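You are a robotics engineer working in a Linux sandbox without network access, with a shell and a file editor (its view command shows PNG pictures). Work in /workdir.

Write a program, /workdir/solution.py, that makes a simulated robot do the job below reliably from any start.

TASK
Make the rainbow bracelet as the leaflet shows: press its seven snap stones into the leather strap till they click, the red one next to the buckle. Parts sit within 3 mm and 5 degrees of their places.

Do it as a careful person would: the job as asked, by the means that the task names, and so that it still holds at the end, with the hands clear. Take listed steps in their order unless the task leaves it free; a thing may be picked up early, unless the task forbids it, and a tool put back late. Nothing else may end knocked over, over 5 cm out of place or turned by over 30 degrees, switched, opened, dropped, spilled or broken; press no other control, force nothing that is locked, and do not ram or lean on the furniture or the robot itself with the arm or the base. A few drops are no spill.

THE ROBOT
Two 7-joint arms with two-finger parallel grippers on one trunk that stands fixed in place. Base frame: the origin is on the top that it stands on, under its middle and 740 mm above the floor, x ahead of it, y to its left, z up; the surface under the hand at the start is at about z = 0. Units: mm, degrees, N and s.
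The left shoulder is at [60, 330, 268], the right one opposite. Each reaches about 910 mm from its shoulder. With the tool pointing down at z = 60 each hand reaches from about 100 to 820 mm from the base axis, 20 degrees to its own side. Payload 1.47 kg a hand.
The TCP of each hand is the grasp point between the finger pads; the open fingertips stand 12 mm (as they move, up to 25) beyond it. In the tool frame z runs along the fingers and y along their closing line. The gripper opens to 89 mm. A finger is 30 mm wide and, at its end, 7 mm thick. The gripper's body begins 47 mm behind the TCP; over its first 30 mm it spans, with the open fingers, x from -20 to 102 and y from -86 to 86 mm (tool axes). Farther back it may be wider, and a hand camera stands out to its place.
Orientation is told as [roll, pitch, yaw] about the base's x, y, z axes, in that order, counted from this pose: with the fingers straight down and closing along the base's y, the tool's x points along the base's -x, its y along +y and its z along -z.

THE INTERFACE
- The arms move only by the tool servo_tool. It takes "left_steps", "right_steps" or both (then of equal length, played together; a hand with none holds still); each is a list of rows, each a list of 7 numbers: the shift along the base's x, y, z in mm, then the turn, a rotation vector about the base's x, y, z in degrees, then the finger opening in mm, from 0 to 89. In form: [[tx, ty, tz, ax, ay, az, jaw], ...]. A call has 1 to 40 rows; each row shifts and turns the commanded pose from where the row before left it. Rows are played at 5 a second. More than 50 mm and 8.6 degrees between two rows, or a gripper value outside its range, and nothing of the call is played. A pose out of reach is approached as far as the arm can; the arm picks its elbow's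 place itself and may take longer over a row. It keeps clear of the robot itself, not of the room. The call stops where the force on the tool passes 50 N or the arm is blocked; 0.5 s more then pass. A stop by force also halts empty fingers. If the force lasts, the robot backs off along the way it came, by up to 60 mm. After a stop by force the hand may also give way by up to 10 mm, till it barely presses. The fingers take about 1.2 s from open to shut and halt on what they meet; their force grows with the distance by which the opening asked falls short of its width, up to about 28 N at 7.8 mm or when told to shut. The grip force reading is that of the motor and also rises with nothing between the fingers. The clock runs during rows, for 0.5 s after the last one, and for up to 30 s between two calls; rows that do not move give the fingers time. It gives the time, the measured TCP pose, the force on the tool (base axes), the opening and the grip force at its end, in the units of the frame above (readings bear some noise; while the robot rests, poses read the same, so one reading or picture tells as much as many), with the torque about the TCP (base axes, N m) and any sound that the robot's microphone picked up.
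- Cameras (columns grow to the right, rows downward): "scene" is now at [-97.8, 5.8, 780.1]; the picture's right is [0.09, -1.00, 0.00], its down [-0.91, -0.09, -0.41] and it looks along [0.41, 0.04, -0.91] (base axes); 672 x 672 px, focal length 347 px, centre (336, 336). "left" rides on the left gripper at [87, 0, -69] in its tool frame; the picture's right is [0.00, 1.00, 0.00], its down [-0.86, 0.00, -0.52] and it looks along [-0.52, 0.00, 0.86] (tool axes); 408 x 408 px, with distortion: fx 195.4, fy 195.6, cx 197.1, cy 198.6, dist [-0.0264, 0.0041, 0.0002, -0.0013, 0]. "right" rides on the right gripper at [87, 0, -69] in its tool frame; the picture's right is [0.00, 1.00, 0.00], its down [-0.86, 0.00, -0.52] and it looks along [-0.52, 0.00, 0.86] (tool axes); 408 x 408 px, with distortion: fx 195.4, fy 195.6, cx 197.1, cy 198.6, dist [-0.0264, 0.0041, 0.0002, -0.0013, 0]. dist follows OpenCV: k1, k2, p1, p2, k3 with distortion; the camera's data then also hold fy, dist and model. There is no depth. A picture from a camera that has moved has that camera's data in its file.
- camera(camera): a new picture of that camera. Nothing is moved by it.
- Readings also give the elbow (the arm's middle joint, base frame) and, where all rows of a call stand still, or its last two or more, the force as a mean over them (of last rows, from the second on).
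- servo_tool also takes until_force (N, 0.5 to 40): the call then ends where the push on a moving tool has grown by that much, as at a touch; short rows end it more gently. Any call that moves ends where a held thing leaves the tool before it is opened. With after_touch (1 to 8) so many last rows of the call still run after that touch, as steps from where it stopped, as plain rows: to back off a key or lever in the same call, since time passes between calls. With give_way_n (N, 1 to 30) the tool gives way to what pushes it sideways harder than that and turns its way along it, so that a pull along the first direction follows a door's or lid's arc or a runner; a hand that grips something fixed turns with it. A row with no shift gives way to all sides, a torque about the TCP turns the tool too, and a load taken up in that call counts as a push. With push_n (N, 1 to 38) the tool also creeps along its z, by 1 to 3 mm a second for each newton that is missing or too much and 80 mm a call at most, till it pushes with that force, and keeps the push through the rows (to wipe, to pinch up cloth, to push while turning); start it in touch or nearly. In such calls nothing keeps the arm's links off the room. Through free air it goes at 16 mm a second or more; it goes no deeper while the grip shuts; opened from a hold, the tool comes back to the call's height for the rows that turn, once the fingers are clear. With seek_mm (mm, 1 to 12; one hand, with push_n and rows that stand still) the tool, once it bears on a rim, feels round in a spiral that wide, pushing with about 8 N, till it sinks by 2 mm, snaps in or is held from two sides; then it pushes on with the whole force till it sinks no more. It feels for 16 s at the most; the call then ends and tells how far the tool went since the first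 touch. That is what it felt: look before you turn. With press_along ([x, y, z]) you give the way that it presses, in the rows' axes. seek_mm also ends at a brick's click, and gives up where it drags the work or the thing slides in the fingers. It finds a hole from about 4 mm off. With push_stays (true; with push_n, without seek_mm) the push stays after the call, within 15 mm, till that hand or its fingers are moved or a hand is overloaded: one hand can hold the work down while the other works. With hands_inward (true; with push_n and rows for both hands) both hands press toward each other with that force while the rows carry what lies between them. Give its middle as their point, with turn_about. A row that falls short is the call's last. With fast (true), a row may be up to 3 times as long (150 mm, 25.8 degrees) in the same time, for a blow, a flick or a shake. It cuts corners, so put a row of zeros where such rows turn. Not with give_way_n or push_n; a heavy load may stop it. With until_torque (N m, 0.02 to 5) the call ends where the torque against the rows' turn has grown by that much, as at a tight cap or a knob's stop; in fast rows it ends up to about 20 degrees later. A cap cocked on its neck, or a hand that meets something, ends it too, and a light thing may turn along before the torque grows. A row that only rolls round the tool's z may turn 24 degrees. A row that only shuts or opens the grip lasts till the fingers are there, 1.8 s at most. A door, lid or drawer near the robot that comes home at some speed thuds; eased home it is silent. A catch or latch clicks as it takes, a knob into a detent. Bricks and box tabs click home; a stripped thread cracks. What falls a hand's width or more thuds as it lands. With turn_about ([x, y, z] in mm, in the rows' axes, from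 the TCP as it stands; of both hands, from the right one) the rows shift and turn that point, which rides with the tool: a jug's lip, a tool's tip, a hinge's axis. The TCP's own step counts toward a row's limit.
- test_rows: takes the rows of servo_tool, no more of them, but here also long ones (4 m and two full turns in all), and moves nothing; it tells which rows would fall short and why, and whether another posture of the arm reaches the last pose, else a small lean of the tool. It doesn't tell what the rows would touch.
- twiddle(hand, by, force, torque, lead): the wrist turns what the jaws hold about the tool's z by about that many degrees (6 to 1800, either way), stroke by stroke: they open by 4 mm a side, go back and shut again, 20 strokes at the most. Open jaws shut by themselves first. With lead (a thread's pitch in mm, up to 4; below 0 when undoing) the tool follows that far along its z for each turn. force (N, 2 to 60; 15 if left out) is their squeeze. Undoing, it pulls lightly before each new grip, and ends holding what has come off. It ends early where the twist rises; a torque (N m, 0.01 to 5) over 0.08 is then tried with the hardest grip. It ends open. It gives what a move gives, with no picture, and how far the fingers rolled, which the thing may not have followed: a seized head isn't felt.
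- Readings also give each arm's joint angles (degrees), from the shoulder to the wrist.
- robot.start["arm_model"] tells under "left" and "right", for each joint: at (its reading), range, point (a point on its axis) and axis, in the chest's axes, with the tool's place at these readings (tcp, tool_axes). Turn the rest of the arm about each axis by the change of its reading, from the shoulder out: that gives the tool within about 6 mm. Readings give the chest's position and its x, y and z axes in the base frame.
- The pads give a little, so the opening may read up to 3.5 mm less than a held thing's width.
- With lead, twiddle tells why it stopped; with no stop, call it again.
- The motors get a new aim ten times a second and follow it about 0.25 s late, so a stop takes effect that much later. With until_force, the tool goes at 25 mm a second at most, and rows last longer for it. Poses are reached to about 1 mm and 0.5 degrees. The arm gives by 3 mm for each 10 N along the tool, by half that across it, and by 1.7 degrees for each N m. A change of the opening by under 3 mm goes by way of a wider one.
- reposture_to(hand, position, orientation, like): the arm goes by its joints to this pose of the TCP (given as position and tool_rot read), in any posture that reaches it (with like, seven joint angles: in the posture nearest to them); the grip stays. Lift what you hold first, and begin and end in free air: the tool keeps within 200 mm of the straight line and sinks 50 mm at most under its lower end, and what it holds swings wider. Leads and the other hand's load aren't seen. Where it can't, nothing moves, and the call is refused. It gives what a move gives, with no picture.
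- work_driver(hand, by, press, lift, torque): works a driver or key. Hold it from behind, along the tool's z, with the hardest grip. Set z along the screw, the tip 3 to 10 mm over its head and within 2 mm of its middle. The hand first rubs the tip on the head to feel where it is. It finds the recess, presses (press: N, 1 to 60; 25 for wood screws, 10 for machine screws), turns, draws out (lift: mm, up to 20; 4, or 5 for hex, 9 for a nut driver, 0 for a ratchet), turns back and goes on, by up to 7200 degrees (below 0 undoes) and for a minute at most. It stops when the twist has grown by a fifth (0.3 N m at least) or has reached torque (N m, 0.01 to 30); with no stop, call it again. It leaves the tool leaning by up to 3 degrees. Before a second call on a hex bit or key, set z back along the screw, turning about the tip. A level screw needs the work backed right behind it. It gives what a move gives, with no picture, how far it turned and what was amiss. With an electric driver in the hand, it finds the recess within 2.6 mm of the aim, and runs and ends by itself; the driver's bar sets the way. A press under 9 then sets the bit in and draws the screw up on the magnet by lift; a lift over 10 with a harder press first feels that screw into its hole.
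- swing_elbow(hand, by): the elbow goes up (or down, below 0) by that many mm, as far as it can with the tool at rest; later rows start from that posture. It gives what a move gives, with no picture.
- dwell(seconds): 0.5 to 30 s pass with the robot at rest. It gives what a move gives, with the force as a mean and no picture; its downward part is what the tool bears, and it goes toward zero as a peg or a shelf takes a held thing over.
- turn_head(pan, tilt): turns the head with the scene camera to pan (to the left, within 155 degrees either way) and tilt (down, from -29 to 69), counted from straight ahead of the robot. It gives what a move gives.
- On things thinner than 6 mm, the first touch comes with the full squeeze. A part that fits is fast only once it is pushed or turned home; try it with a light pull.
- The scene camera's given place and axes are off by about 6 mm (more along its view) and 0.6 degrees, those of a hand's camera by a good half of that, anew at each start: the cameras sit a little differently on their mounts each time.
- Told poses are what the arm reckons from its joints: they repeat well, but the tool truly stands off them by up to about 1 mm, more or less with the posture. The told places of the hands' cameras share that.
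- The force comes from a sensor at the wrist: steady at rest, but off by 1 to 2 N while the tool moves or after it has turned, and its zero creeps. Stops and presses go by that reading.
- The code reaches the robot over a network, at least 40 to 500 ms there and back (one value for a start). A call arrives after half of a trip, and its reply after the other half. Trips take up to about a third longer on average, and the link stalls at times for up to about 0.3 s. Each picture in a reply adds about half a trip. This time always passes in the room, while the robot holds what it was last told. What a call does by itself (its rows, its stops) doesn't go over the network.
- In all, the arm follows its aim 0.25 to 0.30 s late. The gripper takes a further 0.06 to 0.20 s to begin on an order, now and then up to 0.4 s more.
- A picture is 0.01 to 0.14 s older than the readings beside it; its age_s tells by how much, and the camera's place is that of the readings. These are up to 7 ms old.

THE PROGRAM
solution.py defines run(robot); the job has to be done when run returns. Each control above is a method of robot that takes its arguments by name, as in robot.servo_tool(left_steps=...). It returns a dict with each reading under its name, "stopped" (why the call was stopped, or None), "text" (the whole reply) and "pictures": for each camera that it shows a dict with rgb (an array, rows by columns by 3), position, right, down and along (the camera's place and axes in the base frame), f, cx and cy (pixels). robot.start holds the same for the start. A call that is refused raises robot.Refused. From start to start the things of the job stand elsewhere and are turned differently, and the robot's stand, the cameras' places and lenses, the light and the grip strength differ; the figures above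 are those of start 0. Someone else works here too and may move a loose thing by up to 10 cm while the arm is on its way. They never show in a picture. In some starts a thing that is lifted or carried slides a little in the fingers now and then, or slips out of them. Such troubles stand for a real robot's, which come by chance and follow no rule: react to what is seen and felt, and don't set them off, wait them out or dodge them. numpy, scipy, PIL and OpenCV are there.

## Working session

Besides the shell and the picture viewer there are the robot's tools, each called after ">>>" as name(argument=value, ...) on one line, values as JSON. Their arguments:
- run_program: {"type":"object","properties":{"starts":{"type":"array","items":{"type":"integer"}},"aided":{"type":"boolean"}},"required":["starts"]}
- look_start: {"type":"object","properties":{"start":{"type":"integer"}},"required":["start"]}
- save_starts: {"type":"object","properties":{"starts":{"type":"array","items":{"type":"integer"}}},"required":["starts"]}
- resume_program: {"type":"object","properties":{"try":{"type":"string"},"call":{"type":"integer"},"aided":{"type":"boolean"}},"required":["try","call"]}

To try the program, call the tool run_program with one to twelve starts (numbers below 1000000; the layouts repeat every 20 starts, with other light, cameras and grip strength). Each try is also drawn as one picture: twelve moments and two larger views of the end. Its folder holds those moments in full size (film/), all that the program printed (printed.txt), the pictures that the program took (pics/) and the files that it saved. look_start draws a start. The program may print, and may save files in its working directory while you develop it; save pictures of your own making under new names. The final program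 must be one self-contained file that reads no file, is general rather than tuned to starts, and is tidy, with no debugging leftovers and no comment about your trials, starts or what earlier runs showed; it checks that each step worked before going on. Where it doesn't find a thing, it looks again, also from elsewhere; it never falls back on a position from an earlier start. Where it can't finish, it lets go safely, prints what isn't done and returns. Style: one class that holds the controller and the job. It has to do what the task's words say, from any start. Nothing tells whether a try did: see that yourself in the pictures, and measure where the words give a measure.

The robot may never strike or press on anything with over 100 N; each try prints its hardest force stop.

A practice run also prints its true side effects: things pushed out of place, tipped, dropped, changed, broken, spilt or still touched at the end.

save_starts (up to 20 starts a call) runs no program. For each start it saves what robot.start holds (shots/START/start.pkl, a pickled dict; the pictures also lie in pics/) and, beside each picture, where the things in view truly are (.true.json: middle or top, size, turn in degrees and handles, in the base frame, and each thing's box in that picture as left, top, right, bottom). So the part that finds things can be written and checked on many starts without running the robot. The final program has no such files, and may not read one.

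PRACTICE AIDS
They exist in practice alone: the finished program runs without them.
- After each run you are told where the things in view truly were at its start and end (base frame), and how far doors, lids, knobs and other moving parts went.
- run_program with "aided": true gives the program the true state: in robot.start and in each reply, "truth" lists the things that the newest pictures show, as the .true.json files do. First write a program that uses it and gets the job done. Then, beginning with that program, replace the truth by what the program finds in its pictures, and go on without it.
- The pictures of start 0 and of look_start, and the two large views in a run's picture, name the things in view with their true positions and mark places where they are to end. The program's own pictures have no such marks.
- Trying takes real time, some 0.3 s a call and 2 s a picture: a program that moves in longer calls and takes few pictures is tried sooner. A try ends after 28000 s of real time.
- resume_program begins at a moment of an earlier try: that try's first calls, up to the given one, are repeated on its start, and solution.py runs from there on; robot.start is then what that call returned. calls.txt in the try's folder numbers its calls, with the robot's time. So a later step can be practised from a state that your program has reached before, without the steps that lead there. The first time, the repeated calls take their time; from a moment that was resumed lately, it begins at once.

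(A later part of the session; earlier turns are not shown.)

>>> run_program(starts=[33,25,31,43,40,42], aided=true)

```text
start 33: the program ran to its end; ended at 1042 s after 788 calls; force stops 0; side effects: none; picture: runs/018_start33/film.png
truly, at the start (base frame, mm): red snap stone middle [201.0, -62.0, 8.0], turned -78.0 degrees; orange snap stone middle [342.0, 76.0, 8.0], turned 158.0 degrees; yellow snap stone middle [171.0, 117.0, 8.0], turned -146.0 degrees; green snap stone middle [181.0, 351.0, 8.0], turned 132.0 degrees; teal snap stone middle [257.0, -78.0, 8.0], turned -95.0 degrees; blue snap stone middle [172.0, 204.0, 8.0], turned -160.0 degrees; purple snap stone middle [199.0, 46.0, 8.0], turned -173.0 degrees; leaflet middle [469.0, 90.0, 133.0], turned -90.0 degrees; white snap stone middle [295.0, 140.0, 12.0], turned -90.0 degrees; pink snap stone middle [245.0, 140.0, 12.0], turned -90.0 degrees; black snap stone middle [295.0, 40.0, 12.0], turned -90.0 degrees; snap display pad middle [270.0, 90.0, 4.0], turned -90.0 degrees; letter l punch middle [293.0, -318.0, 16.0], turned 90.0 degrees; letter k punch middle [237.0, -318.0, 16.0], turned -90.0 degrees; star punch middle [293.0, -369.0, 16.0], turned -96.0 degrees; letter v punch middle [237.0, -369.0, 16.0], turned 90.0 degrees
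truly, at the end (base frame, mm): red snap stone middle [125.0, 165.0, 26.0], turned -167.0 degrees; orange snap stone middle [125.0, 140.0, 26.0], turned -175.0 degrees; yellow snap stone middle [125.0, 115.0, 26.0], turned -3.0 degrees; green snap stone middle [125.0, 90.0, 26.0], turned -161.0 degrees; teal snap stone middle [125.0, 65.0, 26.0], turned -146.0 degrees; blue snap stone middle [125.0, 40.0, 26.0], turned -103.0 degrees; purple snap stone middle [125.0, 15.0, 26.0], turned -162.0 degrees; leaflet middle [469.0, -510.0, 133.0], turned -90.0 degrees; letter t punch middle [293.0, -420.0, 16.0], turned 0.0 degrees; star punch middle [293.0, -369.0, 16.0], turned -96.0 degrees; heart punch middle [237.0, -420.0, 16.0], turned -86.0 degrees; letter v punch middle [237.0, -369.0, 16.0], turned 90.0 degrees; letter y punch middle [293.0, -471.0, 16.0], turned 93.0 degrees; letter l punch middle [293.0, -318.0, 16.0], turned 90.0 degrees; letter u punch middle [237.0, -471.0, 16.0], turned 0.0 degrees; type tray middle [265.0, -420.0, 6.0], turned -90.0 degrees
Moving the red stone: INJECTED drop at [124.4 164.4  80.5]
Moving the orange stone: INJECTED drop at [264.9  99.5  80.4]
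INJECTED aim yellow -6.5
INJECTED pop green
Moving the teal stone: INJECTED drop at [150.2  65.4  80.3]
Moving the blue stone: INJECTED drop at [158.6  80.9  80.6]
Moving the purple stone: stopped in row 4 (right hand): the force on the tool changed by as much as was asked; the commanded pose now lies on the row's line, as far along as the tool got
Moving the purple stone: INJECTED drop at [172.4  52.7  80.6]
All seven stones are snapped in.
clock 1042.2 calls 788 pics 97 tests 250

start 25: the program ran to its end; ended at 878 s after 638 calls; force stops 0; side effects: none; picture: runs/018_start25/film.png
truly, at the start (base frame, mm): red snap stone middle [345.0, -60.0, 12.0], turned -90.0 degrees; orange snap stone middle [434.0, 37.0, 8.0], turned -87.0 degrees; yellow snap stone middle [345.0, 40.0, 12.0], turned -90.0 degrees; green snap stone middle [378.0, 220.0, 8.0], turned 89.0 degrees; teal snap stone middle [425.0, -133.0, 8.0], turned -5.0 degrees; blue snap stone middle [337.0, 202.0, 8.0], turned 158.0 degrees; purple snap stone middle [279.0, -40.0, 8.0], turned -51.0 degrees; white snap stone middle [395.0, 90.0, 12.0], turned -90.0 degrees; leaflet middle [571.0, 17.0, 133.0], turned -89.0 degrees; pink snap stone middle [345.0, 90.0, 12.0], turned -90.0 degrees; snap display pad middle [370.0, 40.0, 4.0], turned -90.0 degrees; black snap stone middle [395.0, -10.0, 12.0], turned -90.0 degrees; letter k punch middle [337.0, -368.0, 16.0], turned -90.0 degrees; letter l punch middle [393.0, -368.0, 16.0], turned 90.0 degrees; letter v punch middle [337.0, -419.0, 16.0], turned 90.0 degrees; star punch middle [393.0, -419.0, 16.0], turned -96.0 degrees
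truly, at the end (base frame, mm): red snap stone middle [225.0, 115.0, 26.0], turned -89.0 degrees; orange snap stone middle [225.0, 90.0, 26.0], turned -144.0 degrees; yellow snap stone middle [225.0, 65.0, 26.0], turned -82.0 degrees; green snap stone middle [225.0, 40.0, 26.0], turned 143.0 degrees; teal snap stone middle [225.0, 15.0, 26.0], turned 116.0 degrees; blue snap stone middle [225.0, -10.0, 26.0], turned -78.0 degrees; purple snap stone middle [225.0, -35.0, 26.0], turned 28.0 degrees; letter v punch middle [337.0, -419.0, 16.0], turned 90.0 degrees; letter k punch middle [337.0, -368.0, 16.0], turned -90.0 degrees; heart punch middle [337.0, -470.0, 16.0], turned -86.0 degrees; star punch middle [393.0, -419.0, 16.0], turned -96.0 degrees; letter l punch middle [393.0, -368.0, 16.0], turned 90.0 degrees; letter t punch middle [393.0, -470.0, 16.0], turned 0.0 degrees; letter u punch middle [337.0, -521.0, 16.0], turned 0.0 degrees; type tray middle [365.0, -470.0, 6.0], turned -90.0 degrees; letter y punch middle [393.0, -521.0, 16.0], turned 93.0 degrees
INJECTED aim red 2.8
Moving the orange stone: INJECTED drop at [404.1  44.6  81.1]
INJECTED pop yellow
Moving the green stone: the fingers didn't close on its rim
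Moving the green stone: INJECTED drop at [387.4 158.3  80.6]
Moving the teal stone: INJECTED drop at [225.3  15.7  80.4]
Moving the blue stone: INJECTED drop at [225.2 -10.4  80.2]
Moving the purple stone: INJECTED drop at [244.7 -42.3  80.7]
All seven stones are snapped in.
clock 877.6 calls 638 pics 86 tests 147

start 31: the program ran to its end; ended at 699 s after 560 calls; force stops 0; side effects: none; picture: runs/018_start31/film.png
truly, at the start (base frame, mm): red snap stone middle [194.0, -148.0, 8.0], turned 78.0 degrees; orange snap stone middle [295.0, -60.0, 12.0], turned -90.0 degrees; yellow snap stone middle [245.0, -60.0, 12.0], turned -90.0 degrees; green snap stone middle [347.0, 109.0, 8.0], turned 153.0 degrees; teal snap stone middle [314.0, -242.0, 8.0], turned -58.0 degrees; blue snap stone middle [198.0, -47.0, 8.0], turned -82.0 degrees; purple snap stone middle [198.0, -3.0, 8.0], turned -31.0 degrees; leaflet middle [456.0, -180.0, 133.0], turned -92.0 degrees; leaflet middle [469.0, -660.0, 133.0], turned -90.0 degrees; white snap stone middle [295.0, -10.0, 12.0], turned -90.0 degrees; letter l punch middle [293.0, -468.0, 16.0], turned 90.0 degrees; star punch middle [293.0, -519.0, 16.0], turned -96.0 degrees; letter t punch middle [293.0, -570.0, 16.0], turned 0.0 degrees; black snap stone middle [295.0, -110.0, 12.0], turned -90.0 degrees; snap display pad middle [270.0, -60.0, 4.0], turned -90.0 degrees; pink snap stone middle [245.0, -10.0, 12.0], turned -90.0 degrees
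truly, at the end (base frame, mm): red snap stone middle [125.0, 15.0, 26.0], turned 78.0 degrees; orange snap stone middle [125.0, -10.0, 26.0], turned 174.0 degrees; yellow snap stone middle [125.0, -35.0, 26.0], turned -89.0 degrees; green snap stone middle [125.0, -60.0, 26.0], turned 52.0 degrees; teal snap stone middle [125.0, -85.0, 26.0], turned -81.0 degrees; blue snap stone middle [125.0, -110.0, 26.0], turned 96.0 degrees; purple snap stone middle [125.0, -135.0, 26.0], turned -35.0 degrees; letter l punch middle [293.0, -468.0, 16.0], turned 90.0 degrees; letter k punch middle [237.0, -468.0, 16.0], turned -90.0 degrees; star punch middle [293.0, -519.0, 16.0], turned -96.0 degrees; letter v punch middle [237.0, -519.0, 16.0], turned 90.0 degrees; letter t punch middle [293.0, -570.0, 16.0], turned 0.0 degrees; leaflet middle [456.0, -180.0, 133.0], turned -92.0 degrees; heart punch middle [237.0, -570.0, 16.0], turned -86.0 degrees; type tray middle [265.0, -570.0, 6.0], turned -90.0 degrees; letter y punch middle [293.0, -621.0, 16.0], turned 93.0 degrees
INJECTED aim red 2.3
Moving the orange stone: INJECTED drop at [125.1  -9.2  80.6]
Moving the orange stone: no grip reaches it
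Moving the orange stone: no grip reaches it
Moving the blue stone: INJECTED drop at [244.6  64.2  81. ]
Moving the purple stone: no grip reaches it
Moving the orange stone: no grip reaches it
Moving the orange stone: no grip reaches it
Moving the orange stone: no grip reaches it
Moving the orange stone: no grip reaches it
Moving the orange stone: no grip reaches it
Moving the orange stone: no grip reaches it
Moving the orange stone: no grip reaches it
INJECTED pop yellow
Moving the green stone: INJECTED drop at [223.7   2.5  80.9]
Moving the teal stone: INJECTED drop at [ 196.6 -129.8   80.3]
Moving the purple stone: INJECTED drop at [173.6 -73.1  80.9]
All seven stones are snapped in.
clock 699.1 calls 560 pics 88 tests 128

start 43: the program ran to its end; ended at 1198 s after 5813 calls; force stops 0; side effects: none; picture: runs/018_start43/film.png
truly, at the start (base frame, mm): red snap stone middle [195.0, -60.0, 12.0], turned -90.0 degrees; orange snap stone middle [293.0, -20.0, 8.0], turned 157.0 degrees; yellow snap stone middle [132.0, 99.0, 8.0], turned -141.0 degrees; green snap stone middle [264.0, 226.0, 8.0], turned 8.0 degrees; teal snap stone middle [245.0, -60.0, 12.0], turned -90.0 degrees; blue snap stone middle [126.0, 151.0, 8.0], turned -39.0 degrees; purple snap stone middle [140.0, -82.0, 8.0], turned 11.0 degrees; leaflet middle [421.0, 21.0, 133.0], turned -90.0 degrees; white snap stone middle [245.0, 90.0, 12.0], turned -90.0 degrees; letter l punch middle [243.0, -368.0, 16.0], turned 90.0 degrees; star punch middle [243.0, -419.0, 16.0], turned -96.0 degrees; black snap stone middle [245.0, -10.0, 12.0], turned -90.0 degrees; pink snap stone middle [195.0, 90.0, 12.0], turned -90.0 degrees; snap display pad middle [220.0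, 40.0, 4.0], turned -90.0 degrees; letter k punch middle [187.0, -368.0, 16.0], turned -90.0 degrees; leaflet middle [419.0, -560.0, 133.0], turned -90.0 degrees
truly, at the end (base frame, mm): red snap stone middle [75.0, 115.0, 26.0], turned -93.0 degrees; orange snap stone middle [75.0, 90.0, 26.0], turned -146.0 degrees; yellow snap stone middle [75.0, 65.0, 26.0], turned -113.0 degrees; green snap stone middle [56.0, 251.0, 8.0], turned 103.0 degrees; teal snap stone middle [75.0, 15.0, 26.0], turned -96.0 degrees; blue snap stone middle [75.0, -10.0, 26.0], turned -99.0 degrees; purple snap stone middle [75.0, -35.0, 26.0], turned 167.0 degrees; leaflet middle [419.0, -560.0, 133.0], turned -90.0 degrees; star punch middle [243.0, -419.0, 16.0], turned -96.0 degrees; letter l punch middle [243.0, -368.0, 16.0], turned 90.0 degrees; letter t punch middle [243.0, -470.0, 16.0], turned 0.0 degrees; letter v punch middle [187.0, -419.0, 16.0], turned 90.0 degrees; letter k punch middle [187.0, -368.0, 16.0], turned -90.0 degrees; heart punch middle [187.0, -470.0, 16.0], turned -86.0 degrees; letter y punch middle [243.0, -521.0, 16.0], turned 93.0 degrees; type tray middle [215.0, -470.0, 6.0], turned -90.0 degrees
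INJECTED pop red
Moving the orange stone: INJECTED drop at [266.   -0.   80.3]
Moving the yellow stone: INJECTED drop at [149.7  71.9  80.2]
Moving the green stone: INJECTED drop at [149.7  39.1  80.5]
Moving the green stone: no grip reaches it
Moving the green stone: no grip reaches it
Moving the green stone: no grip reaches it
Moving the green stone: no grip reaches it
Moving the green stone: no grip reaches it
Moving the green stone: no grip reaches it
Moving the green stone: no grip reaches it
Moving the green stone: no grip reaches it
Moving the green stone: no grip reaches it
Moving the teal stone: INJECTED drop at [150.8  15.5  81.3]
INJECTED aim blue -2.2
Moving the purple stone: INJECTED drop at [149.5 -44.5  81.5]
Moving the green stone: no grip reaches it
Moving the green stone: no grip reaches it
Moving the green stone: no grip reaches it
Moving the green stone: no grip reaches it
Moving the green stone: no grip reaches it
Moving the green stone: no grip reaches it
Moving the green stone: no grip reaches it
Moving the green stone: no grip reaches it
Moving the green stone: no grip reaches it
Moving the green stone: no grip reaches it
Not snapped in: green.
clock 1197.8 calls 5813 pics 100 tests 5322

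start 40: the program ran to its end; ended at 769 s after 540 calls; force stops 0; side effects: none; picture: runs/018_start40/film.png
truly, at the start (base frame, mm): red snap stone middle [291.0, -59.0, 8.0], turned -24.0 degrees; orange snap stone middle [391.0, 86.0, 8.0], turned 98.0 degrees; yellow snap stone middle [243.0, 92.0, 8.0], turned 73.0 degrees; green snap stone middle [259.0, 319.0, 8.0], turned -37.0 degrees; teal snap stone middle [345.0, -10.0, 12.0], turned -90.0 degrees; blue snap stone middle [323.0, 226.0, 9.0], turned 145.0 degrees; purple snap stone middle [226.0, 38.0, 8.0], turned 127.0 degrees; leaflet middle [519.0, 90.0, 133.0], turned -90.0 degrees; white snap stone middle [345.0, 140.0, 12.0], turned -90.0 degrees; pink snap stone middle [295.0, 140.0, 12.0], turned -90.0 degrees; snap display pad middle [320.0, 90.0, 4.0], turned -90.0 degrees; black snap stone middle [345.0, 40.0, 12.0], turned -90.0 degrees; letter l punch middle [343.0, -318.0, 16.0], turned 90.0 degrees; letter k punch middle [287.0, -318.0, 16.0], turned -90.0 degrees; star punch middle [343.0, -369.0, 16.0], turned -96.0 degrees; letter v punch middle [287.0, -369.0, 16.0], turned 90.0 degrees
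truly, at the end (base frame, mm): red snap stone middle [175.0, 165.0, 26.0], turned 81.0 degrees; orange snap stone middle [175.0, 140.0, 26.0], turned -33.0 degrees; yellow snap stone middle [175.0, 115.0, 26.0], turned -16.0 degrees; green snap stone middle [175.0, 90.0, 26.0], turned -89.0 degrees; teal snap stone middle [175.0, 65.0, 26.0], turned -46.0 degrees; blue snap stone middle [175.0, 40.0, 26.0], turned -72.0 degrees; purple snap stone middle [175.0, 15.0, 26.0], turned 36.0 degrees; heart punch middle [287.0, -420.0, 16.0], turned -86.0 degrees; letter v punch middle [287.0, -369.0, 16.0], turned 90.0 degrees; letter t punch middle [343.0, -420.0, 16.0], turned 0.0 degrees; star punch middle [343.0, -369.0, 16.0], turned -96.0 degrees; letter u punch middle [287.0, -471.0, 16.0], turned 0.0 degrees; letter k punch middle [287.0, -318.0, 16.0], turned -90.0 degrees; letter y punch middle [343.0, -471.0, 16.0], turned 93.0 degrees; type tray middle [315.0, -420.0, 6.0], turned -90.0 degrees; letter l punch middle [343.0, -318.0, 16.0], turned 90.0 degrees
Moving the red stone: INJECTED drop at [248.   25.3  81. ]
Moving the orange stone: INJECTED drop at [355.   95.7  80.3]
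INJECTED aim yellow -3.4
Moving the green stone: INJECTED drop at [236.8 250.4  80.6]
Moving the teal stone: INJECTED drop at [288.4  16.3  81.3]
Moving the blue stone: INJECTED drop at [230.3 110.8  79.9]
Moving the blue stone: the fingers didn't close on its rim
INJECTED pop purple
All seven stones are snapped in.
clock 768.9 calls 540 pics 70 tests 120

start 42: the program ran to its end; ended at 1101 s after 997 calls; force stops 0; side effects: none; picture: runs/018_start42/film.png
truly, at the start (base frame, mm): red snap stone middle [338.0, -25.0, 8.0], turned 115.0 degrees; orange snap stone middle [498.0, 74.0, 8.0], turned -98.0 degrees; yellow snap stone middle [395.0, 90.0, 12.0], turned -90.0 degrees; green snap stone middle [409.0, 313.0, 8.0], turned 86.0 degrees; teal snap stone middle [470.0, -76.0, 8.0], turned 42.0 degrees; blue snap stone middle [324.0, 208.0, 8.0], turned -160.0 degrees; purple snap stone middle [322.0, 50.0, 8.0], turned 51.0 degrees; pink snap stone middle [395.0, 140.0, 12.0], turned -90.0 degrees; white snap stone middle [445.0, 140.0, 12.0], turned -90.0 degrees; snap display pad middle [420.0, 90.0, 4.0], turned -90.0 degrees; leaflet middle [619.0, 90.0, 133.0], turned -90.0 degrees; black snap stone middle [445.0, 40.0, 12.0], turned -90.0 degrees; letter k punch middle [387.0, -318.0, 16.0], turned -90.0 degrees; letter l punch middle [443.0, -318.0, 16.0], turned 90.0 degrees; letter v punch middle [387.0, -369.0, 16.0], turned 90.0 degrees; star punch middle [443.0, -369.0, 16.0], turned -96.0 degrees
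truly, at the end (base frame, mm): red snap stone middle [275.0, 165.0, 26.0], turned 115.0 degrees; orange snap stone middle [275.0, 140.0, 26.0], turned -58.0 degrees; yellow snap stone middle [275.0, 115.0, 26.0], turned -17.0 degrees; green snap stone middle [275.0, 90.0, 26.0], turned 59.0 degrees; teal snap stone middle [275.0, 65.0, 26.0], turned 143.0 degrees; blue snap stone middle [275.0, 40.0, 26.0], turned 148.0 degrees; purple snap stone middle [275.0, 15.0, 26.0], turned 169.0 degrees; heart punch middle [387.0, -420.0, 16.0], turned -86.0 degrees; letter v punch middle [387.0, -369.0, 16.0], turned 90.0 degrees; letter u punch middle [387.0, -471.0, 16.0], turned 0.0 degrees; letter k punch middle [387.0, -318.0, 16.0], turned -90.0 degrees; type holder middle [270.0, -510.0, 16.0], turned -90.0 degrees; letter t punch middle [443.0, -420.0, 16.0], turned 0.0 degrees; star punch middle [443.0, -369.0, 16.0], turned -96.0 degrees; type tray middle [415.0, -420.0, 6.0], turned -90.0 degrees; letter y punch middle [443.0, -471.0, 16.0], turned 93.0 degrees
INJECTED aim red 4.5
Moving the orange stone: INJECTED drop at [386.1 107.7  80.9]
Moving the yellow stone: INJECTED drop at [304.4 109.   81.1]
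Moving the green stone: INJECTED drop at [324.8 173.5  80.1]
Moving the teal stone: INJECTED drop at [275.1  64.8  80.1]
Moving the teal stone: it is nowhere to be seen
Moving the teal stone: no grip reaches it
Moving the purple stone: no grip reaches it
Moving the teal stone: it is nowhere to be seen
INJECTED pop blue
Moving the purple stone: stopped in row 4 (left hand): the force on the tool changed by as much as was asked; the commanded pose now lies on the row's line, as far along as the tool got
Moving the purple stone: INJECTED drop at [316.7  37.9  81.1]
All seven stones are snapped in.
clock 1100.8 calls 997 pics 136 tests 336
```

```bash
cd /workdir && rm -f final_candidate.py && bash dev/build.sh final && wc solution.py && cat dev/build.sh && sed -n 1,420p solution.py
```

```text
1207 solution.py
 1207  6826 61803 solution.py
cd /workdir
if [ "$1" = final ]; then cat src/[a-z]_*.py > solution.py; else cat src/[a-y]_*.py dev/tail.py $2 > solution.py; fi
python -m py_compile solution.py && wc -l solution.py; rm -rf __pycache__
"""Makes the rainbow bracelet: presses seven snap stones into the sockets of the strap.

Units are mm, degrees and N, in the base frame. A tool pose is [x, y, z, tilt about x,
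tilt about y, yaw]; a flat frame is [x, y, heading]. A stone is given by its crown (the
middle of the circle where dome and rim meet) and its axis (from the stud to the dome).
A hold tells where the crown is in the tool's axes and how the tool leans against the
stone about the closing line. A step that doesn't work out raises RuntimeError.
"""
import itertools
import re
from collections import Counter
from types import SimpleNamespace as Record

import cv2
import numpy as np
from scipy import ndimage
from scipy.optimize import least_squares
from scipy.spatial.transform import Rotation
from scipy.special import expit

# The leaflet's order from the buckle on. Hue, its tolerance, saturation and brightness
# hold for a picture that is balanced on the table's colour.
RAINBOW = {
    "red": (1, 8, 0.76, 1.15),
    "orange": (20, 9, 0.80, 1.55),
    "yellow": (52, 14, 0.78, 1.7),
    "green": (121, 25, 0.56, 0.9),
    "teal": (177, 22, 0.62, 0.9),
    "blue": (230, 17, 0.70, 1.1),
    "purple": (270, 21, 0.52, 0.9),
}

# Sizes of the kit's parts. A dome is an ellipsoid that is widest just over the crown.
STONE_RADIUS, RIM_HEIGHT = 10.0, 5.2
STUD_RADIUS, STUD_LENGTH = 2.7, 4.0
DOME_RADIUS, DOME_HEIGHT, DOME_WAIST, DOME_HALF_AXIS = 9.7, 6.8, 1.5, 6.3
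SOCKET_RADIUS, HOLE_RADIUS, SOCKET_PITCH, SOCKET_TOP = 10.2, 3.5, 25.0, 21.7
BOARD_HALF, BOARD_TOP = (35.0, 150.0), 14.0
STRAP_HALF, STRAP_TOP = (12.5, 125.0), 17.0
CLAMP_HALF, CLAMP_TOP, CLAMP_OFFSET = (30.0, 6.0), 21.0, 97.5
BUCKLE_HALF, BUCKLE_TOP, BUCKLE_OFFSET = (19.0, 15.0), 20.0, 122.0
PAD_HALF, PAD_TOP = (50.0, 130.0), 8.0
LEAFLET_HALF, LEAFLET_TOP, LEAFLET_SLANT = 210.0, 265.0, 0.53

# The robot.
SHOULDERS = {"left": np.array([60.0, 330.0]), "right": np.array([60.0, -330.0])}
REST_POSES = {"left": np.array([300.0, 400, 340, 0, 0, 180]),
              "right": np.array([300.0, -400, 340, 0, 0, 180])}
WRIST_SPAN = (175.0, 710.0)  # level distances from its shoulder at which a wrist can stand
TOOL_DOWN = np.diag([-1.0, 1.0, -1.0])
AHEAD, ACROSS, UP = np.eye(3)
HAND_CAMERA = np.array([87.0, 0.0, -69.0])
TIP = 25.1  # from the TCP to the fingertips at small openings
JAW_OPEN, JAW_SHUT = 27.0, 0.0

# The way of working.
HEAD_TURNS = ((0, 65), (25, 60), (-25, 60), (0, 48))
SEARCH_GRID = tuple(itertools.product((330, 170), (300, 90, -90, -300)))
APPROACH, HOVER, POISE = 55.0, 34.0, 9.0  # straight ways to a grip and down to a place
LEAST_ROOM, RIM_SLACK = 1.5, 1.5  # round the fingers; in their reading of a rim's width
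GUARD_FORCE, TOUCH_FORCE, PRESS_FORCE = 6.0, 3.0, 11.0
PROBES = ((0, 0), (2, 0), (-2, 0), (0, 2), (0, -2), (4, 0), (-4, 0))  # in the tool's axes
MOST_MISFIT = 28.0  # square mm of a picture that a stone's model may leave unexplained
ATTEMPTS, ROUNDS = 10, 2


class BraceletMaker:
    """Finds the kit, plans grips and routes, and snaps the stones in one by one."""

    def __init__(self, robot):
        self.robot = robot
        self.state = dict(robot.start)
        self.heard = set()
        self.hand = "left"  # the hand at work; the other one rests
        self.jaw = JAW_OPEN
        self.mounts = {camera: np.zeros(6) for camera in ("scene", *SHOULDERS)}
        self.table_colour = {}
        self.board = None  # its y axis points to the buckle once a hand has seen it
        self.board_seen_by = {}
        self.pad = None
        self.leaflets = []
        self.bare_table = np.empty((0, 3))
        self.spares = []
        self.loose = {}  # where the stones lie that are still to be set
        self.seated = []
        self.grip = None  # the pose in which the stone at hand is picked up
        self.failed_grips = []  # (hand, pose) of the goes at this stone that went wrong

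    # ---------------------------------------------------------------- geometry

    @staticmethod
    def _turn(vector):
        return Rotation.from_rotvec(vector, degrees=True).as_matrix()

    @staticmethod
    def _unit(vectors):
        return vectors / np.linalg.norm(vectors, axis=-1, keepdims=True)

    @staticmethod
    def _apart(first, second):
        """The level distance between places."""
        return np.linalg.norm(first[..., :2] - second[..., :2], axis=-1)

    @staticmethod
    def _wrap(angle):
        return (angle + 180) % 360 - 180

    @staticmethod
    def _heading(vectors):
        return np.degrees(np.arctan2(vectors[..., 1], vectors[..., 0]))

    @staticmethod
    def _slope(axis):
        """The angle between an axis and the vertical."""
        return np.degrees(np.arccos(np.clip(axis[..., 2], -1, 1)))

    def _tilt_to(self, axis):
        """The level rotation vector that turns the vertical into this axis."""
        level = np.cross(UP, axis) + [1e-12, 0, 0]
        return self._unit(level) * self._slope(axis)[..., None]

    @staticmethod
    def _circle(count):
        angles = np.linspace(0, 2 * np.pi, count, endpoint=False)
        return np.c_[np.cos(angles), np.sin(angles)]

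    @staticmethod
    def _grid(half_x, half_y, step):
        spans = [np.arange(-half, half + step / 2, step) for half in (half_x, half_y)]
        return np.stack(np.meshgrid(*spans, indexing="ij"), -1)

    def _placed(self, frame, points, z):
        """Points of a flat frame as points of the base frame at height z."""
        flat = np.asarray(points, float) @ self._turn(frame[2] * UP)[:, :2].T
        return flat + [frame[0], frame[1], z]

    def _sockets(self, board):
        """The sockets' top middles, from the buckle on."""
        along = SOCKET_PITCH * (len(RAINBOW) // 2 - np.arange(len(RAINBOW)))
        return self._placed(board, np.c_[0 * along, along], SOCKET_TOP)

    @staticmethod
    def _crown_height(axis):
        """The crown's height over the lowest point of a stone with this axis."""
        sine, cosine = np.hypot(axis[0], axis[1]), axis[2]
        return max((RIM_HEIGHT + STUD_LENGTH) * cosine + STUD_RADIUS * sine,
                   RIM_HEIGHT * max(cosine, 0) + STONE_RADIUS * sine,
                   np.hypot(DOME_HEIGHT * min(cosine, 0), DOME_RADIUS * sine))

    # ---------------------------------------------------------------- cameras

    def _look(self, camera):
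        """A new picture, balanced so that the table is a light grey-green."""
        shot = self._call("camera", camera=camera)["pictures"][camera]
        view = Record(
            camera=camera, rgb=shot["rgb"].astype(np.float32),
            position=np.array(shot["position"], float),
            axes=np.array([shot["right"], shot["down"], shot["along"]], float),
            lens=np.array([[shot["f"], 0, shot["cx"]],
                           [0, shot.get("fy", shot["f"]), shot["cy"]], [0, 0, 1.0]]),
            dist=np.array(shot.get("dist", np.zeros(5)), float))
        if camera not in self.table_colour:
            points = self._placed((150, 0, 0), self._grid(220, 280, 8), 0).reshape(-1, 3)
            for thing in self._obstacles():
                points = points[self._distance(thing, points) > 12]
            points = points[self._in_view(view, points)]
            self.table_colour[camera] = np.median(self._sample(view, view.rgb, points), axis=0)
        view.rgb *= np.float32([0.96, 1, 0.96]) / self.table_colour[camera]
        return view

    def _stand(self, view, mount=None):
        """The camera's place and axes, corrected for how it sits on its mount."""
        mount = self.mounts[view.camera] if mount is None else mount
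        return view.position + mount[:3] @ view.axes, self._turn(mount[3:]) @ view.axes

    def _project(self, view, points, mount=None):
        position, axes = self._stand(view, mount)
        local = (points - position) @ axes.T
        x, y = np.moveaxis(np.clip(local[..., :2] / np.maximum(local[..., 2:], 1), -3, 3), -1, 0)
        k1, k2, p1, p2, k3 = view.dist
        r = x * x + y * y
        gain = 1 + r * (k1 + r * (k2 + r * k3))
        bent = np.stack([x * gain + 2 * p1 * x * y + p2 * (r + 2 * x * x),
                         y * gain + 2 * p2 * x * y + p1 * (r + 2 * y * y)], -1)
        return bent * view.lens.diagonal()[:2] + view.lens[:2, 2]

    def _rays(self, view, pixels):
        flat = cv2.undistortPoints(pixels[:, None].astype(float), view.lens, view.dist)
        return self._unit(np.c_[flat[:, 0], np.ones(len(flat))] @ self._stand(view)[1])

    def _in_view(self, view, points):
        rows, columns = view.rgb.shape[:2]
        pixels = self._project(view, points)
        right, down = np.moveaxis(pixels - view.lens[:2, 2], -1, 0)
        past_fingers = down < 16 + 0.6 * np.maximum(abs(right) - 40, 0)
        inside = ((pixels > 1) & (pixels < [columns - 2, rows - 2])).all(-1)
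        return inside & (past_fingers | (view.camera == "scene"))

    def _sample(self, view, image, points):
        """What an image of this view holds at a list or a grid of points."""
        pixels = self._project(view, points).astype(np.float32)
        values = cv2.remap(image, pixels.reshape(len(pixels), -1, 2), None, cv2.INTER_CUBIC,
                           borderMode=cv2.BORDER_REPLICATE)
        return values.reshape(pixels.shape[:-1] + image.shape[2:])

    @staticmethod
    def _hsv(rgb):
        red, green, blue = np.moveaxis(rgb, -1, 0)
        hue = np.degrees(np.arctan2(0.866 * (green - blue), red - (green + blue) / 2))
        value = rgb.max(-1)
        return hue, (value - rgb.min(-1)) / (value + 0.02), value

    # ---------------------------------------------------------------- finding the kit

    def _match(self, view, image, outline, z, around, slack, step, turns, count=1):
        """Best places, as (score, frame), of a flat outline at height z near a frame.

        The outline is rows of a point and the direction in which the image gets brighter.
        """
        cells = self._grid(*(np.ceil(abs(outline[:, :2]).max(0)) + slack + 4), step)
        points = self._placed(around, cells, z)
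        plan = np.log(np.maximum(self._sample(view, image, points), 0) + 0.1)
        slopes = np.array([ndimage.gaussian_filter(plan, 1, order) for order in ((1, 0), (0, 1))])
        slopes *= self._in_view(view, points) / (np.hypot(*slopes) + 0.03)
        size = int(np.hypot(*outline[:, :2].T).max() / step) + 2
        scores, headings = np.full(plan.shape, -1.0), np.zeros(plan.shape)
        for turn in turns:
            rotation = self._turn(turn * UP)[:2, :2]
            places = np.round(outline[:, :2] @ rotation.T / step).astype(int) + size
            score = 0
            for slope, weights in zip(slopes, rotation @ outline[:, 2:].T):
                kernel = np.zeros((2 * size + 1,) * 2, np.float32)
                np.add.at(kernel, tuple(places.T), weights / len(outline))
                score = score + cv2.filter2D(slope, -1, kernel, borderType=cv2.BORDER_CONSTANT)
            headings[score > scores] = around[2] + turn
            scores = np.maximum(scores, score)
        scores[(abs(cells) > slack).any(-1)] = -1
        found = []
        for _ in range(count):
            best = np.unravel_index(scores.argmax(), scores.shape)
            found.append((scores[best], np.r_[points[best][:2], headings[best]]))
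            scores[self._apart(cells, cells[best]) < 1.6 * size * step] = -1
        return found

    @staticmethod
    def _box_outline(half_x, half_y):
        rows = []
        for sign in (-1, 1):
            rows += [(sign * half_x, y, -sign, 0) for y in np.arange(1 - half_y, half_y, 2)]
            rows += [(x, sign * half_y, 0, -sign) for x in np.arange(1 - half_x, half_x, 2)]
        return np.array(rows, float)

    def _find_box(self, view, image, half, top):
        """A flat box of known size that is brighter than the table in this image, or None."""
        sought = view, image, self._box_outline(*half), top
        _, frame = self._match(*sought, (320, 0, 0), (290, 390), 4, range(-90, 90, 3))[0]
        score, frame = self._match(*sought, frame, 12, 1, np.arange(-3, 3.1, 0.5))[0]
        return frame if score > 0.2 else None

    def _find_board(self, view):
        """The wooden board by its outline, then exactly by its fittings; or None."""
        wood = np.maximum(view.rgb[..., 0] - view.rgb[..., 2], 0.25)
        frame = self._find_box(view, wood, BOARD_HALF, BOARD_TOP)
        if frame is None:
            return None
        fittings = self._find_fittings(view, frame, 10, SOCKET_TOP)
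        return fittings.frame if fittings.score > 0.3 else None

    def _find_fittings(self, view, near, slack, top):
        """The best match for the row of sockets between the two clamps, at one height."""
        ring = self._circle(24)
        rows = [np.c_[middle[:2] + radius * ring, sign * ring]
                for middle in self._sockets((0, 0, 0))
                for radius, sign in ((SOCKET_RADIUS, -1), (HOLE_RADIUS, 1))]
        rows += [self._box_outline(*CLAMP_HALF) + [0, end * CLAMP_OFFSET, 0, 0] for end in (-1, 1)]
        score, frame = self._match(view, view.rgb.min(-1), np.vstack(rows), top,
                                   near, slack, 1, range(-4, 5))[0]
        return Record(score=score, frame=frame, top=top)

    def _socket_pixels(self, view, fittings):
        """The exact middles of the sockets that show cleanly, as (number, pixel)."""
        ring, radii = self._circle(48), np.arange(-3, 3.01, 0.1) + SOCKET_RADIUS
        found = []
        for number, middle in enumerate(self._sockets(fittings.frame)):
            points = self._placed((*middle[:2], 0), ring[:, None] * radii[:, None], fittings.top)
            profiles = self._sample(view, view.rgb.min(-1), points)
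            edge = ring * radii[ndimage.gaussian_filter1d(profiles, 3, order=1).argmin(1), None]
            fit = least_squares(lambda q, rim: self._apart(rim, q) - q[2], [0, 0, SOCKET_RADIUS],
                                loss="cauchy", f_scale=0.25, args=(edge,))
            if self._in_view(view, points).mean() > 0.98 and np.percentile(abs(fit.fun), 70) < 0.3:
                found.append((number, self._project(view, [*middle[:2] + fit.x[:2], fittings.top])))
        return found

    def _buckle_lead(self, view, board):
        """How much more brass shows at the board's +y end than at its -y end."""
        shares = []
        for end in (BUCKLE_OFFSET, -BUCKLE_OFFSET):
            points = self._placed(board, self._grid(*BUCKLE_HALF, 0.5) + [0, end], STRAP_TOP)
            hue, saturation, _ = self._hsv(self._sample(view, view.rgb, points))
            brass = (abs(hue - 48) < 11) & (saturation > 0.5)
            shares.append(np.mean(brass & self._in_view(view, points)))
        return shares[0] - shares[1]

    def _find_leaflets(self, view):
        """Frames at the middle of each leaflet's foot: a bright edge that ends on both sides."""
        outline = [(0, y, 1 if abs(y) < LEAFLET_HALF else -1, 0) for y in range(-249, 250, 2)]
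        outline += [(x, side * LEAFLET_HALF, 0, -side) for side in (-1, 1) for x in range(2, 12)]
        found = self._match(view, view.rgb[..., 2].copy(), np.array(outline, float), 2,
                            (450, -150, 0), (240, 620), 2, np.arange(-12, 12.1, 0.75), count=4)
        leaflets = []
        for score, frame in found:
            strips = [self._placed(frame, self._grid(8, 180, 4) + [x, 0], 0) for x in (22, -30)]
            paper, table = (np.median(self._sample(view, view.rgb, strip)) for strip in strips)
            if score > 0.4 and paper > 1.25 * max(table, 0.9) and table > 0.6:
                leaflets.append(frame)
        return leaflets

    def _refine_pad(self, view):
        """Moves the pad onto those of its edges that a close picture shows."""
        outline = self._box_outline(*PAD_HALF)
        across = outline[:, None, :2] + outline[:, None, 2:] * np.arange(-9, 9.01, 0.25)[:, None]
        points = self._placed(self.pad, across, PAD_TOP)
        red, _, blue = np.moveaxis(self._sample(view, view.rgb, points), -1, 0)
        rises = ndimage.gaussian_filter1d(2 * red - blue, 3, order=1)
        good = self._in_view(view, points).all(1) & (rises.max(1) > 0.02)
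        if good.sum() < 25:
            return
        edges = points[good, rises[good].argmax(1)]
        weights = (150 / np.linalg.norm(edges - view.position, axis=1)) ** 2

        def misfit(frame):
            local = (edges - [*frame[:2], 0]) @ self._turn(frame[2] * UP)
            gaps = ((local[:, :2] - outline[good, :2]) * outline[good, 2:]).sum(1)
            return np.r_[weights * gaps, 0.15 * (frame - self.pad)]

        self.pad = least_squares(misfit, self.pad, loss="soft_l1", f_scale=0.3).x

    def _find_bare_table(self, view):
        """Points ahead of the robot with nothing but table round them."""
        points = self._placed((280, 0, 0), self._grid(200, 340, 5), 0)
        _, saturation, value = self._hsv(self._sample(view, cv2.blur(view.rgb, (3, 3)), points))
        bare = (saturation < 0.2) & (abs(value - 0.95) < 0.35) & self._in_view(view, points)
        return points[ndimage.binary_erosion(bare, iterations=6)]

    # ---------------------------------------------------------------- finding stones

    def _find_spots(self, view, mask):
        """Round spots of a stone's size in a mask, but for those printed on a leaflet."""
        camera = self._stand(view)[0]
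        contours, _ = cv2.findContours(np.uint8(mask), cv2.RETR_LIST, cv2.CHAIN_APPROX_NONE)
        for hull in [cv2.convexHull(contour) for contour in contours if len(contour) >= 8]:
            inside = cv2.fillConvexPoly(np.zeros(mask.shape, np.uint8), hull, 1) > 0
            rays = self._rays(view, np.argwhere(inside)[:, ::-1].copy())
            place = self._lying_at(camera, rays.mean(0))
            spread = np.sqrt(abs(np.linalg.eigvalsh(np.cov(rays.T))[1:]))
            narrow, wide = 2 * spread * np.linalg.norm(place - camera) / DOME_RADIUS
            filled = mask[inside].mean()
            if (0.6 < wide < 1.45 and narrow > 0.38 and filled > 0.6
                    and not self._behind_leaflet(camera, place)):
                yield Record(place=place, ray=rays.mean(0), inside=inside,
                             doubt=abs(wide - 1) + 0.5 * abs(narrow - 0.9) + 1 - filled)

    def _find_domes(self, view, colour, most_doubt):
        """Places of domes of this colour, the likeliest first."""
        own_hue, tolerance, own_saturation, own_value = RAINBOW[colour]
        hue, saturation, value = self._hsv(cv2.GaussianBlur(view.rgb, (0, 0), 0.6))
        off_hue = self._wrap(hue - own_hue) / tolerance
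        mask = ((abs(off_hue) < 1) & (saturation > own_saturation - 0.22)
                & (value > own_value * (0.55 if view.camera == "scene" else 0.3)))
        spots = list(self._find_spots(view, mask))
        for spot in spots:
            spot.doubt += (abs(np.median(off_hue[spot.inside])) / 2
                           + 2 * max(own_saturation - np.median(saturation[spot.inside]), 0)
                           + max(1 - np.median(value[spot.inside]) / own_value, 0))
        spots.sort(key=lambda spot: spot.doubt)
        return [spot.place for spot in spots if spot.doubt < most_doubt]

    def _find_backs(self, view):
        """Places of silvery discs, as an overturned stone shows one, but for sockets and spares."""
        silver = cv2.GaussianBlur(2 * view.rgb[..., 2] - view.rgb[..., 0], (0, 0), 0.6)
        silver *= self._hsv(view.rgb)[1] < 0.3
        known = np.array([*self._sockets(self.board), *self.spares])
        return [spot.place for level in (1.15, 1.3, 1.45, 1.6)
                for spot in self._find_spots(view, silver > level) if spot.doubt < 0.5
                and np.linalg.norm(np.cross(known - spot.place, spot.ray), axis=1).min() > 13]

    def _find_spares(self, view):
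        """Places of the stones on the pad that aren't part of the rainbow."""
        cells = self._grid(*np.subtract(PAD_HALF, STONE_RADIUS), 1)
        points = self._placed(self.pad, cells, PAD_TOP + RIM_HEIGHT)
        plan = self._sample(view, view.rgb, points)
        odd = abs(plan / np.median(plan, (0, 1)) - 1).max(-1) > 0.16
        labels, count = ndimage.label(ndimage.binary_fill_holes(odd))
        spots = [points[labels == label + 1] for label in range(count)]
        return [spot.mean(0) for spot in spots if len(spot) > 110
                and all(self._apart(spot.mean(0), place) > 15 for place in self.loose.values())]

    def _patch(self, view, colour, place, step=0.8):
        """Rays round a place, each with the share of it that has a stone's colour."""
        own_hue, tolerance, own_saturation, own_value = RAINBOW[colour]
        camera = self._stand(view)[0]
        points = place + self._grid(20, 20, step) @ np.linalg.svd([camera - place])[2][1:]
        hue, saturation, value = self._hsv(self._sample(view, view.rgb, points))
        tint = (saturation / own_saturation * np.clip(value / own_value, 0, 1) ** 0.3
                * np.clip((tolerance + 3 - abs(self._wrap(hue - own_hue))) / 4, 0, 1))
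        floor = np.clip(np.percentile(tint, 60) + 0.1, 0.3, 0.6)
        shares = ndimage.grey_closing(np.clip((tint - floor) / (0.55 - floor / 2), 0, 1), 7)
        seen = self._in_view(view, points)
        return Record(camera=camera, rays=self._unit(points[seen] - camera), step=step,
                      shares=shares[seen], area=shares[seen].sum() * step ** 2)

    def _dome(self, patch, crown, axis, blur=0.0):
        """For each ray of a patch, the share of it that meets the dome of such a stone."""
        distance = np.linalg.norm(patch.camera - crown)
        toward = (patch.camera - crown) / distance
        cosine = axis @ toward
        along = self._unit(axis - cosine * toward + 1e-9)
        sine = axis @ along
        high, wide = distance * np.array([along, np.cross(toward, along)]) @ patch.rays.T
        length = np.hypot(DOME_RADIUS * cosine, DOME_HALF_AXIS * sine)
```

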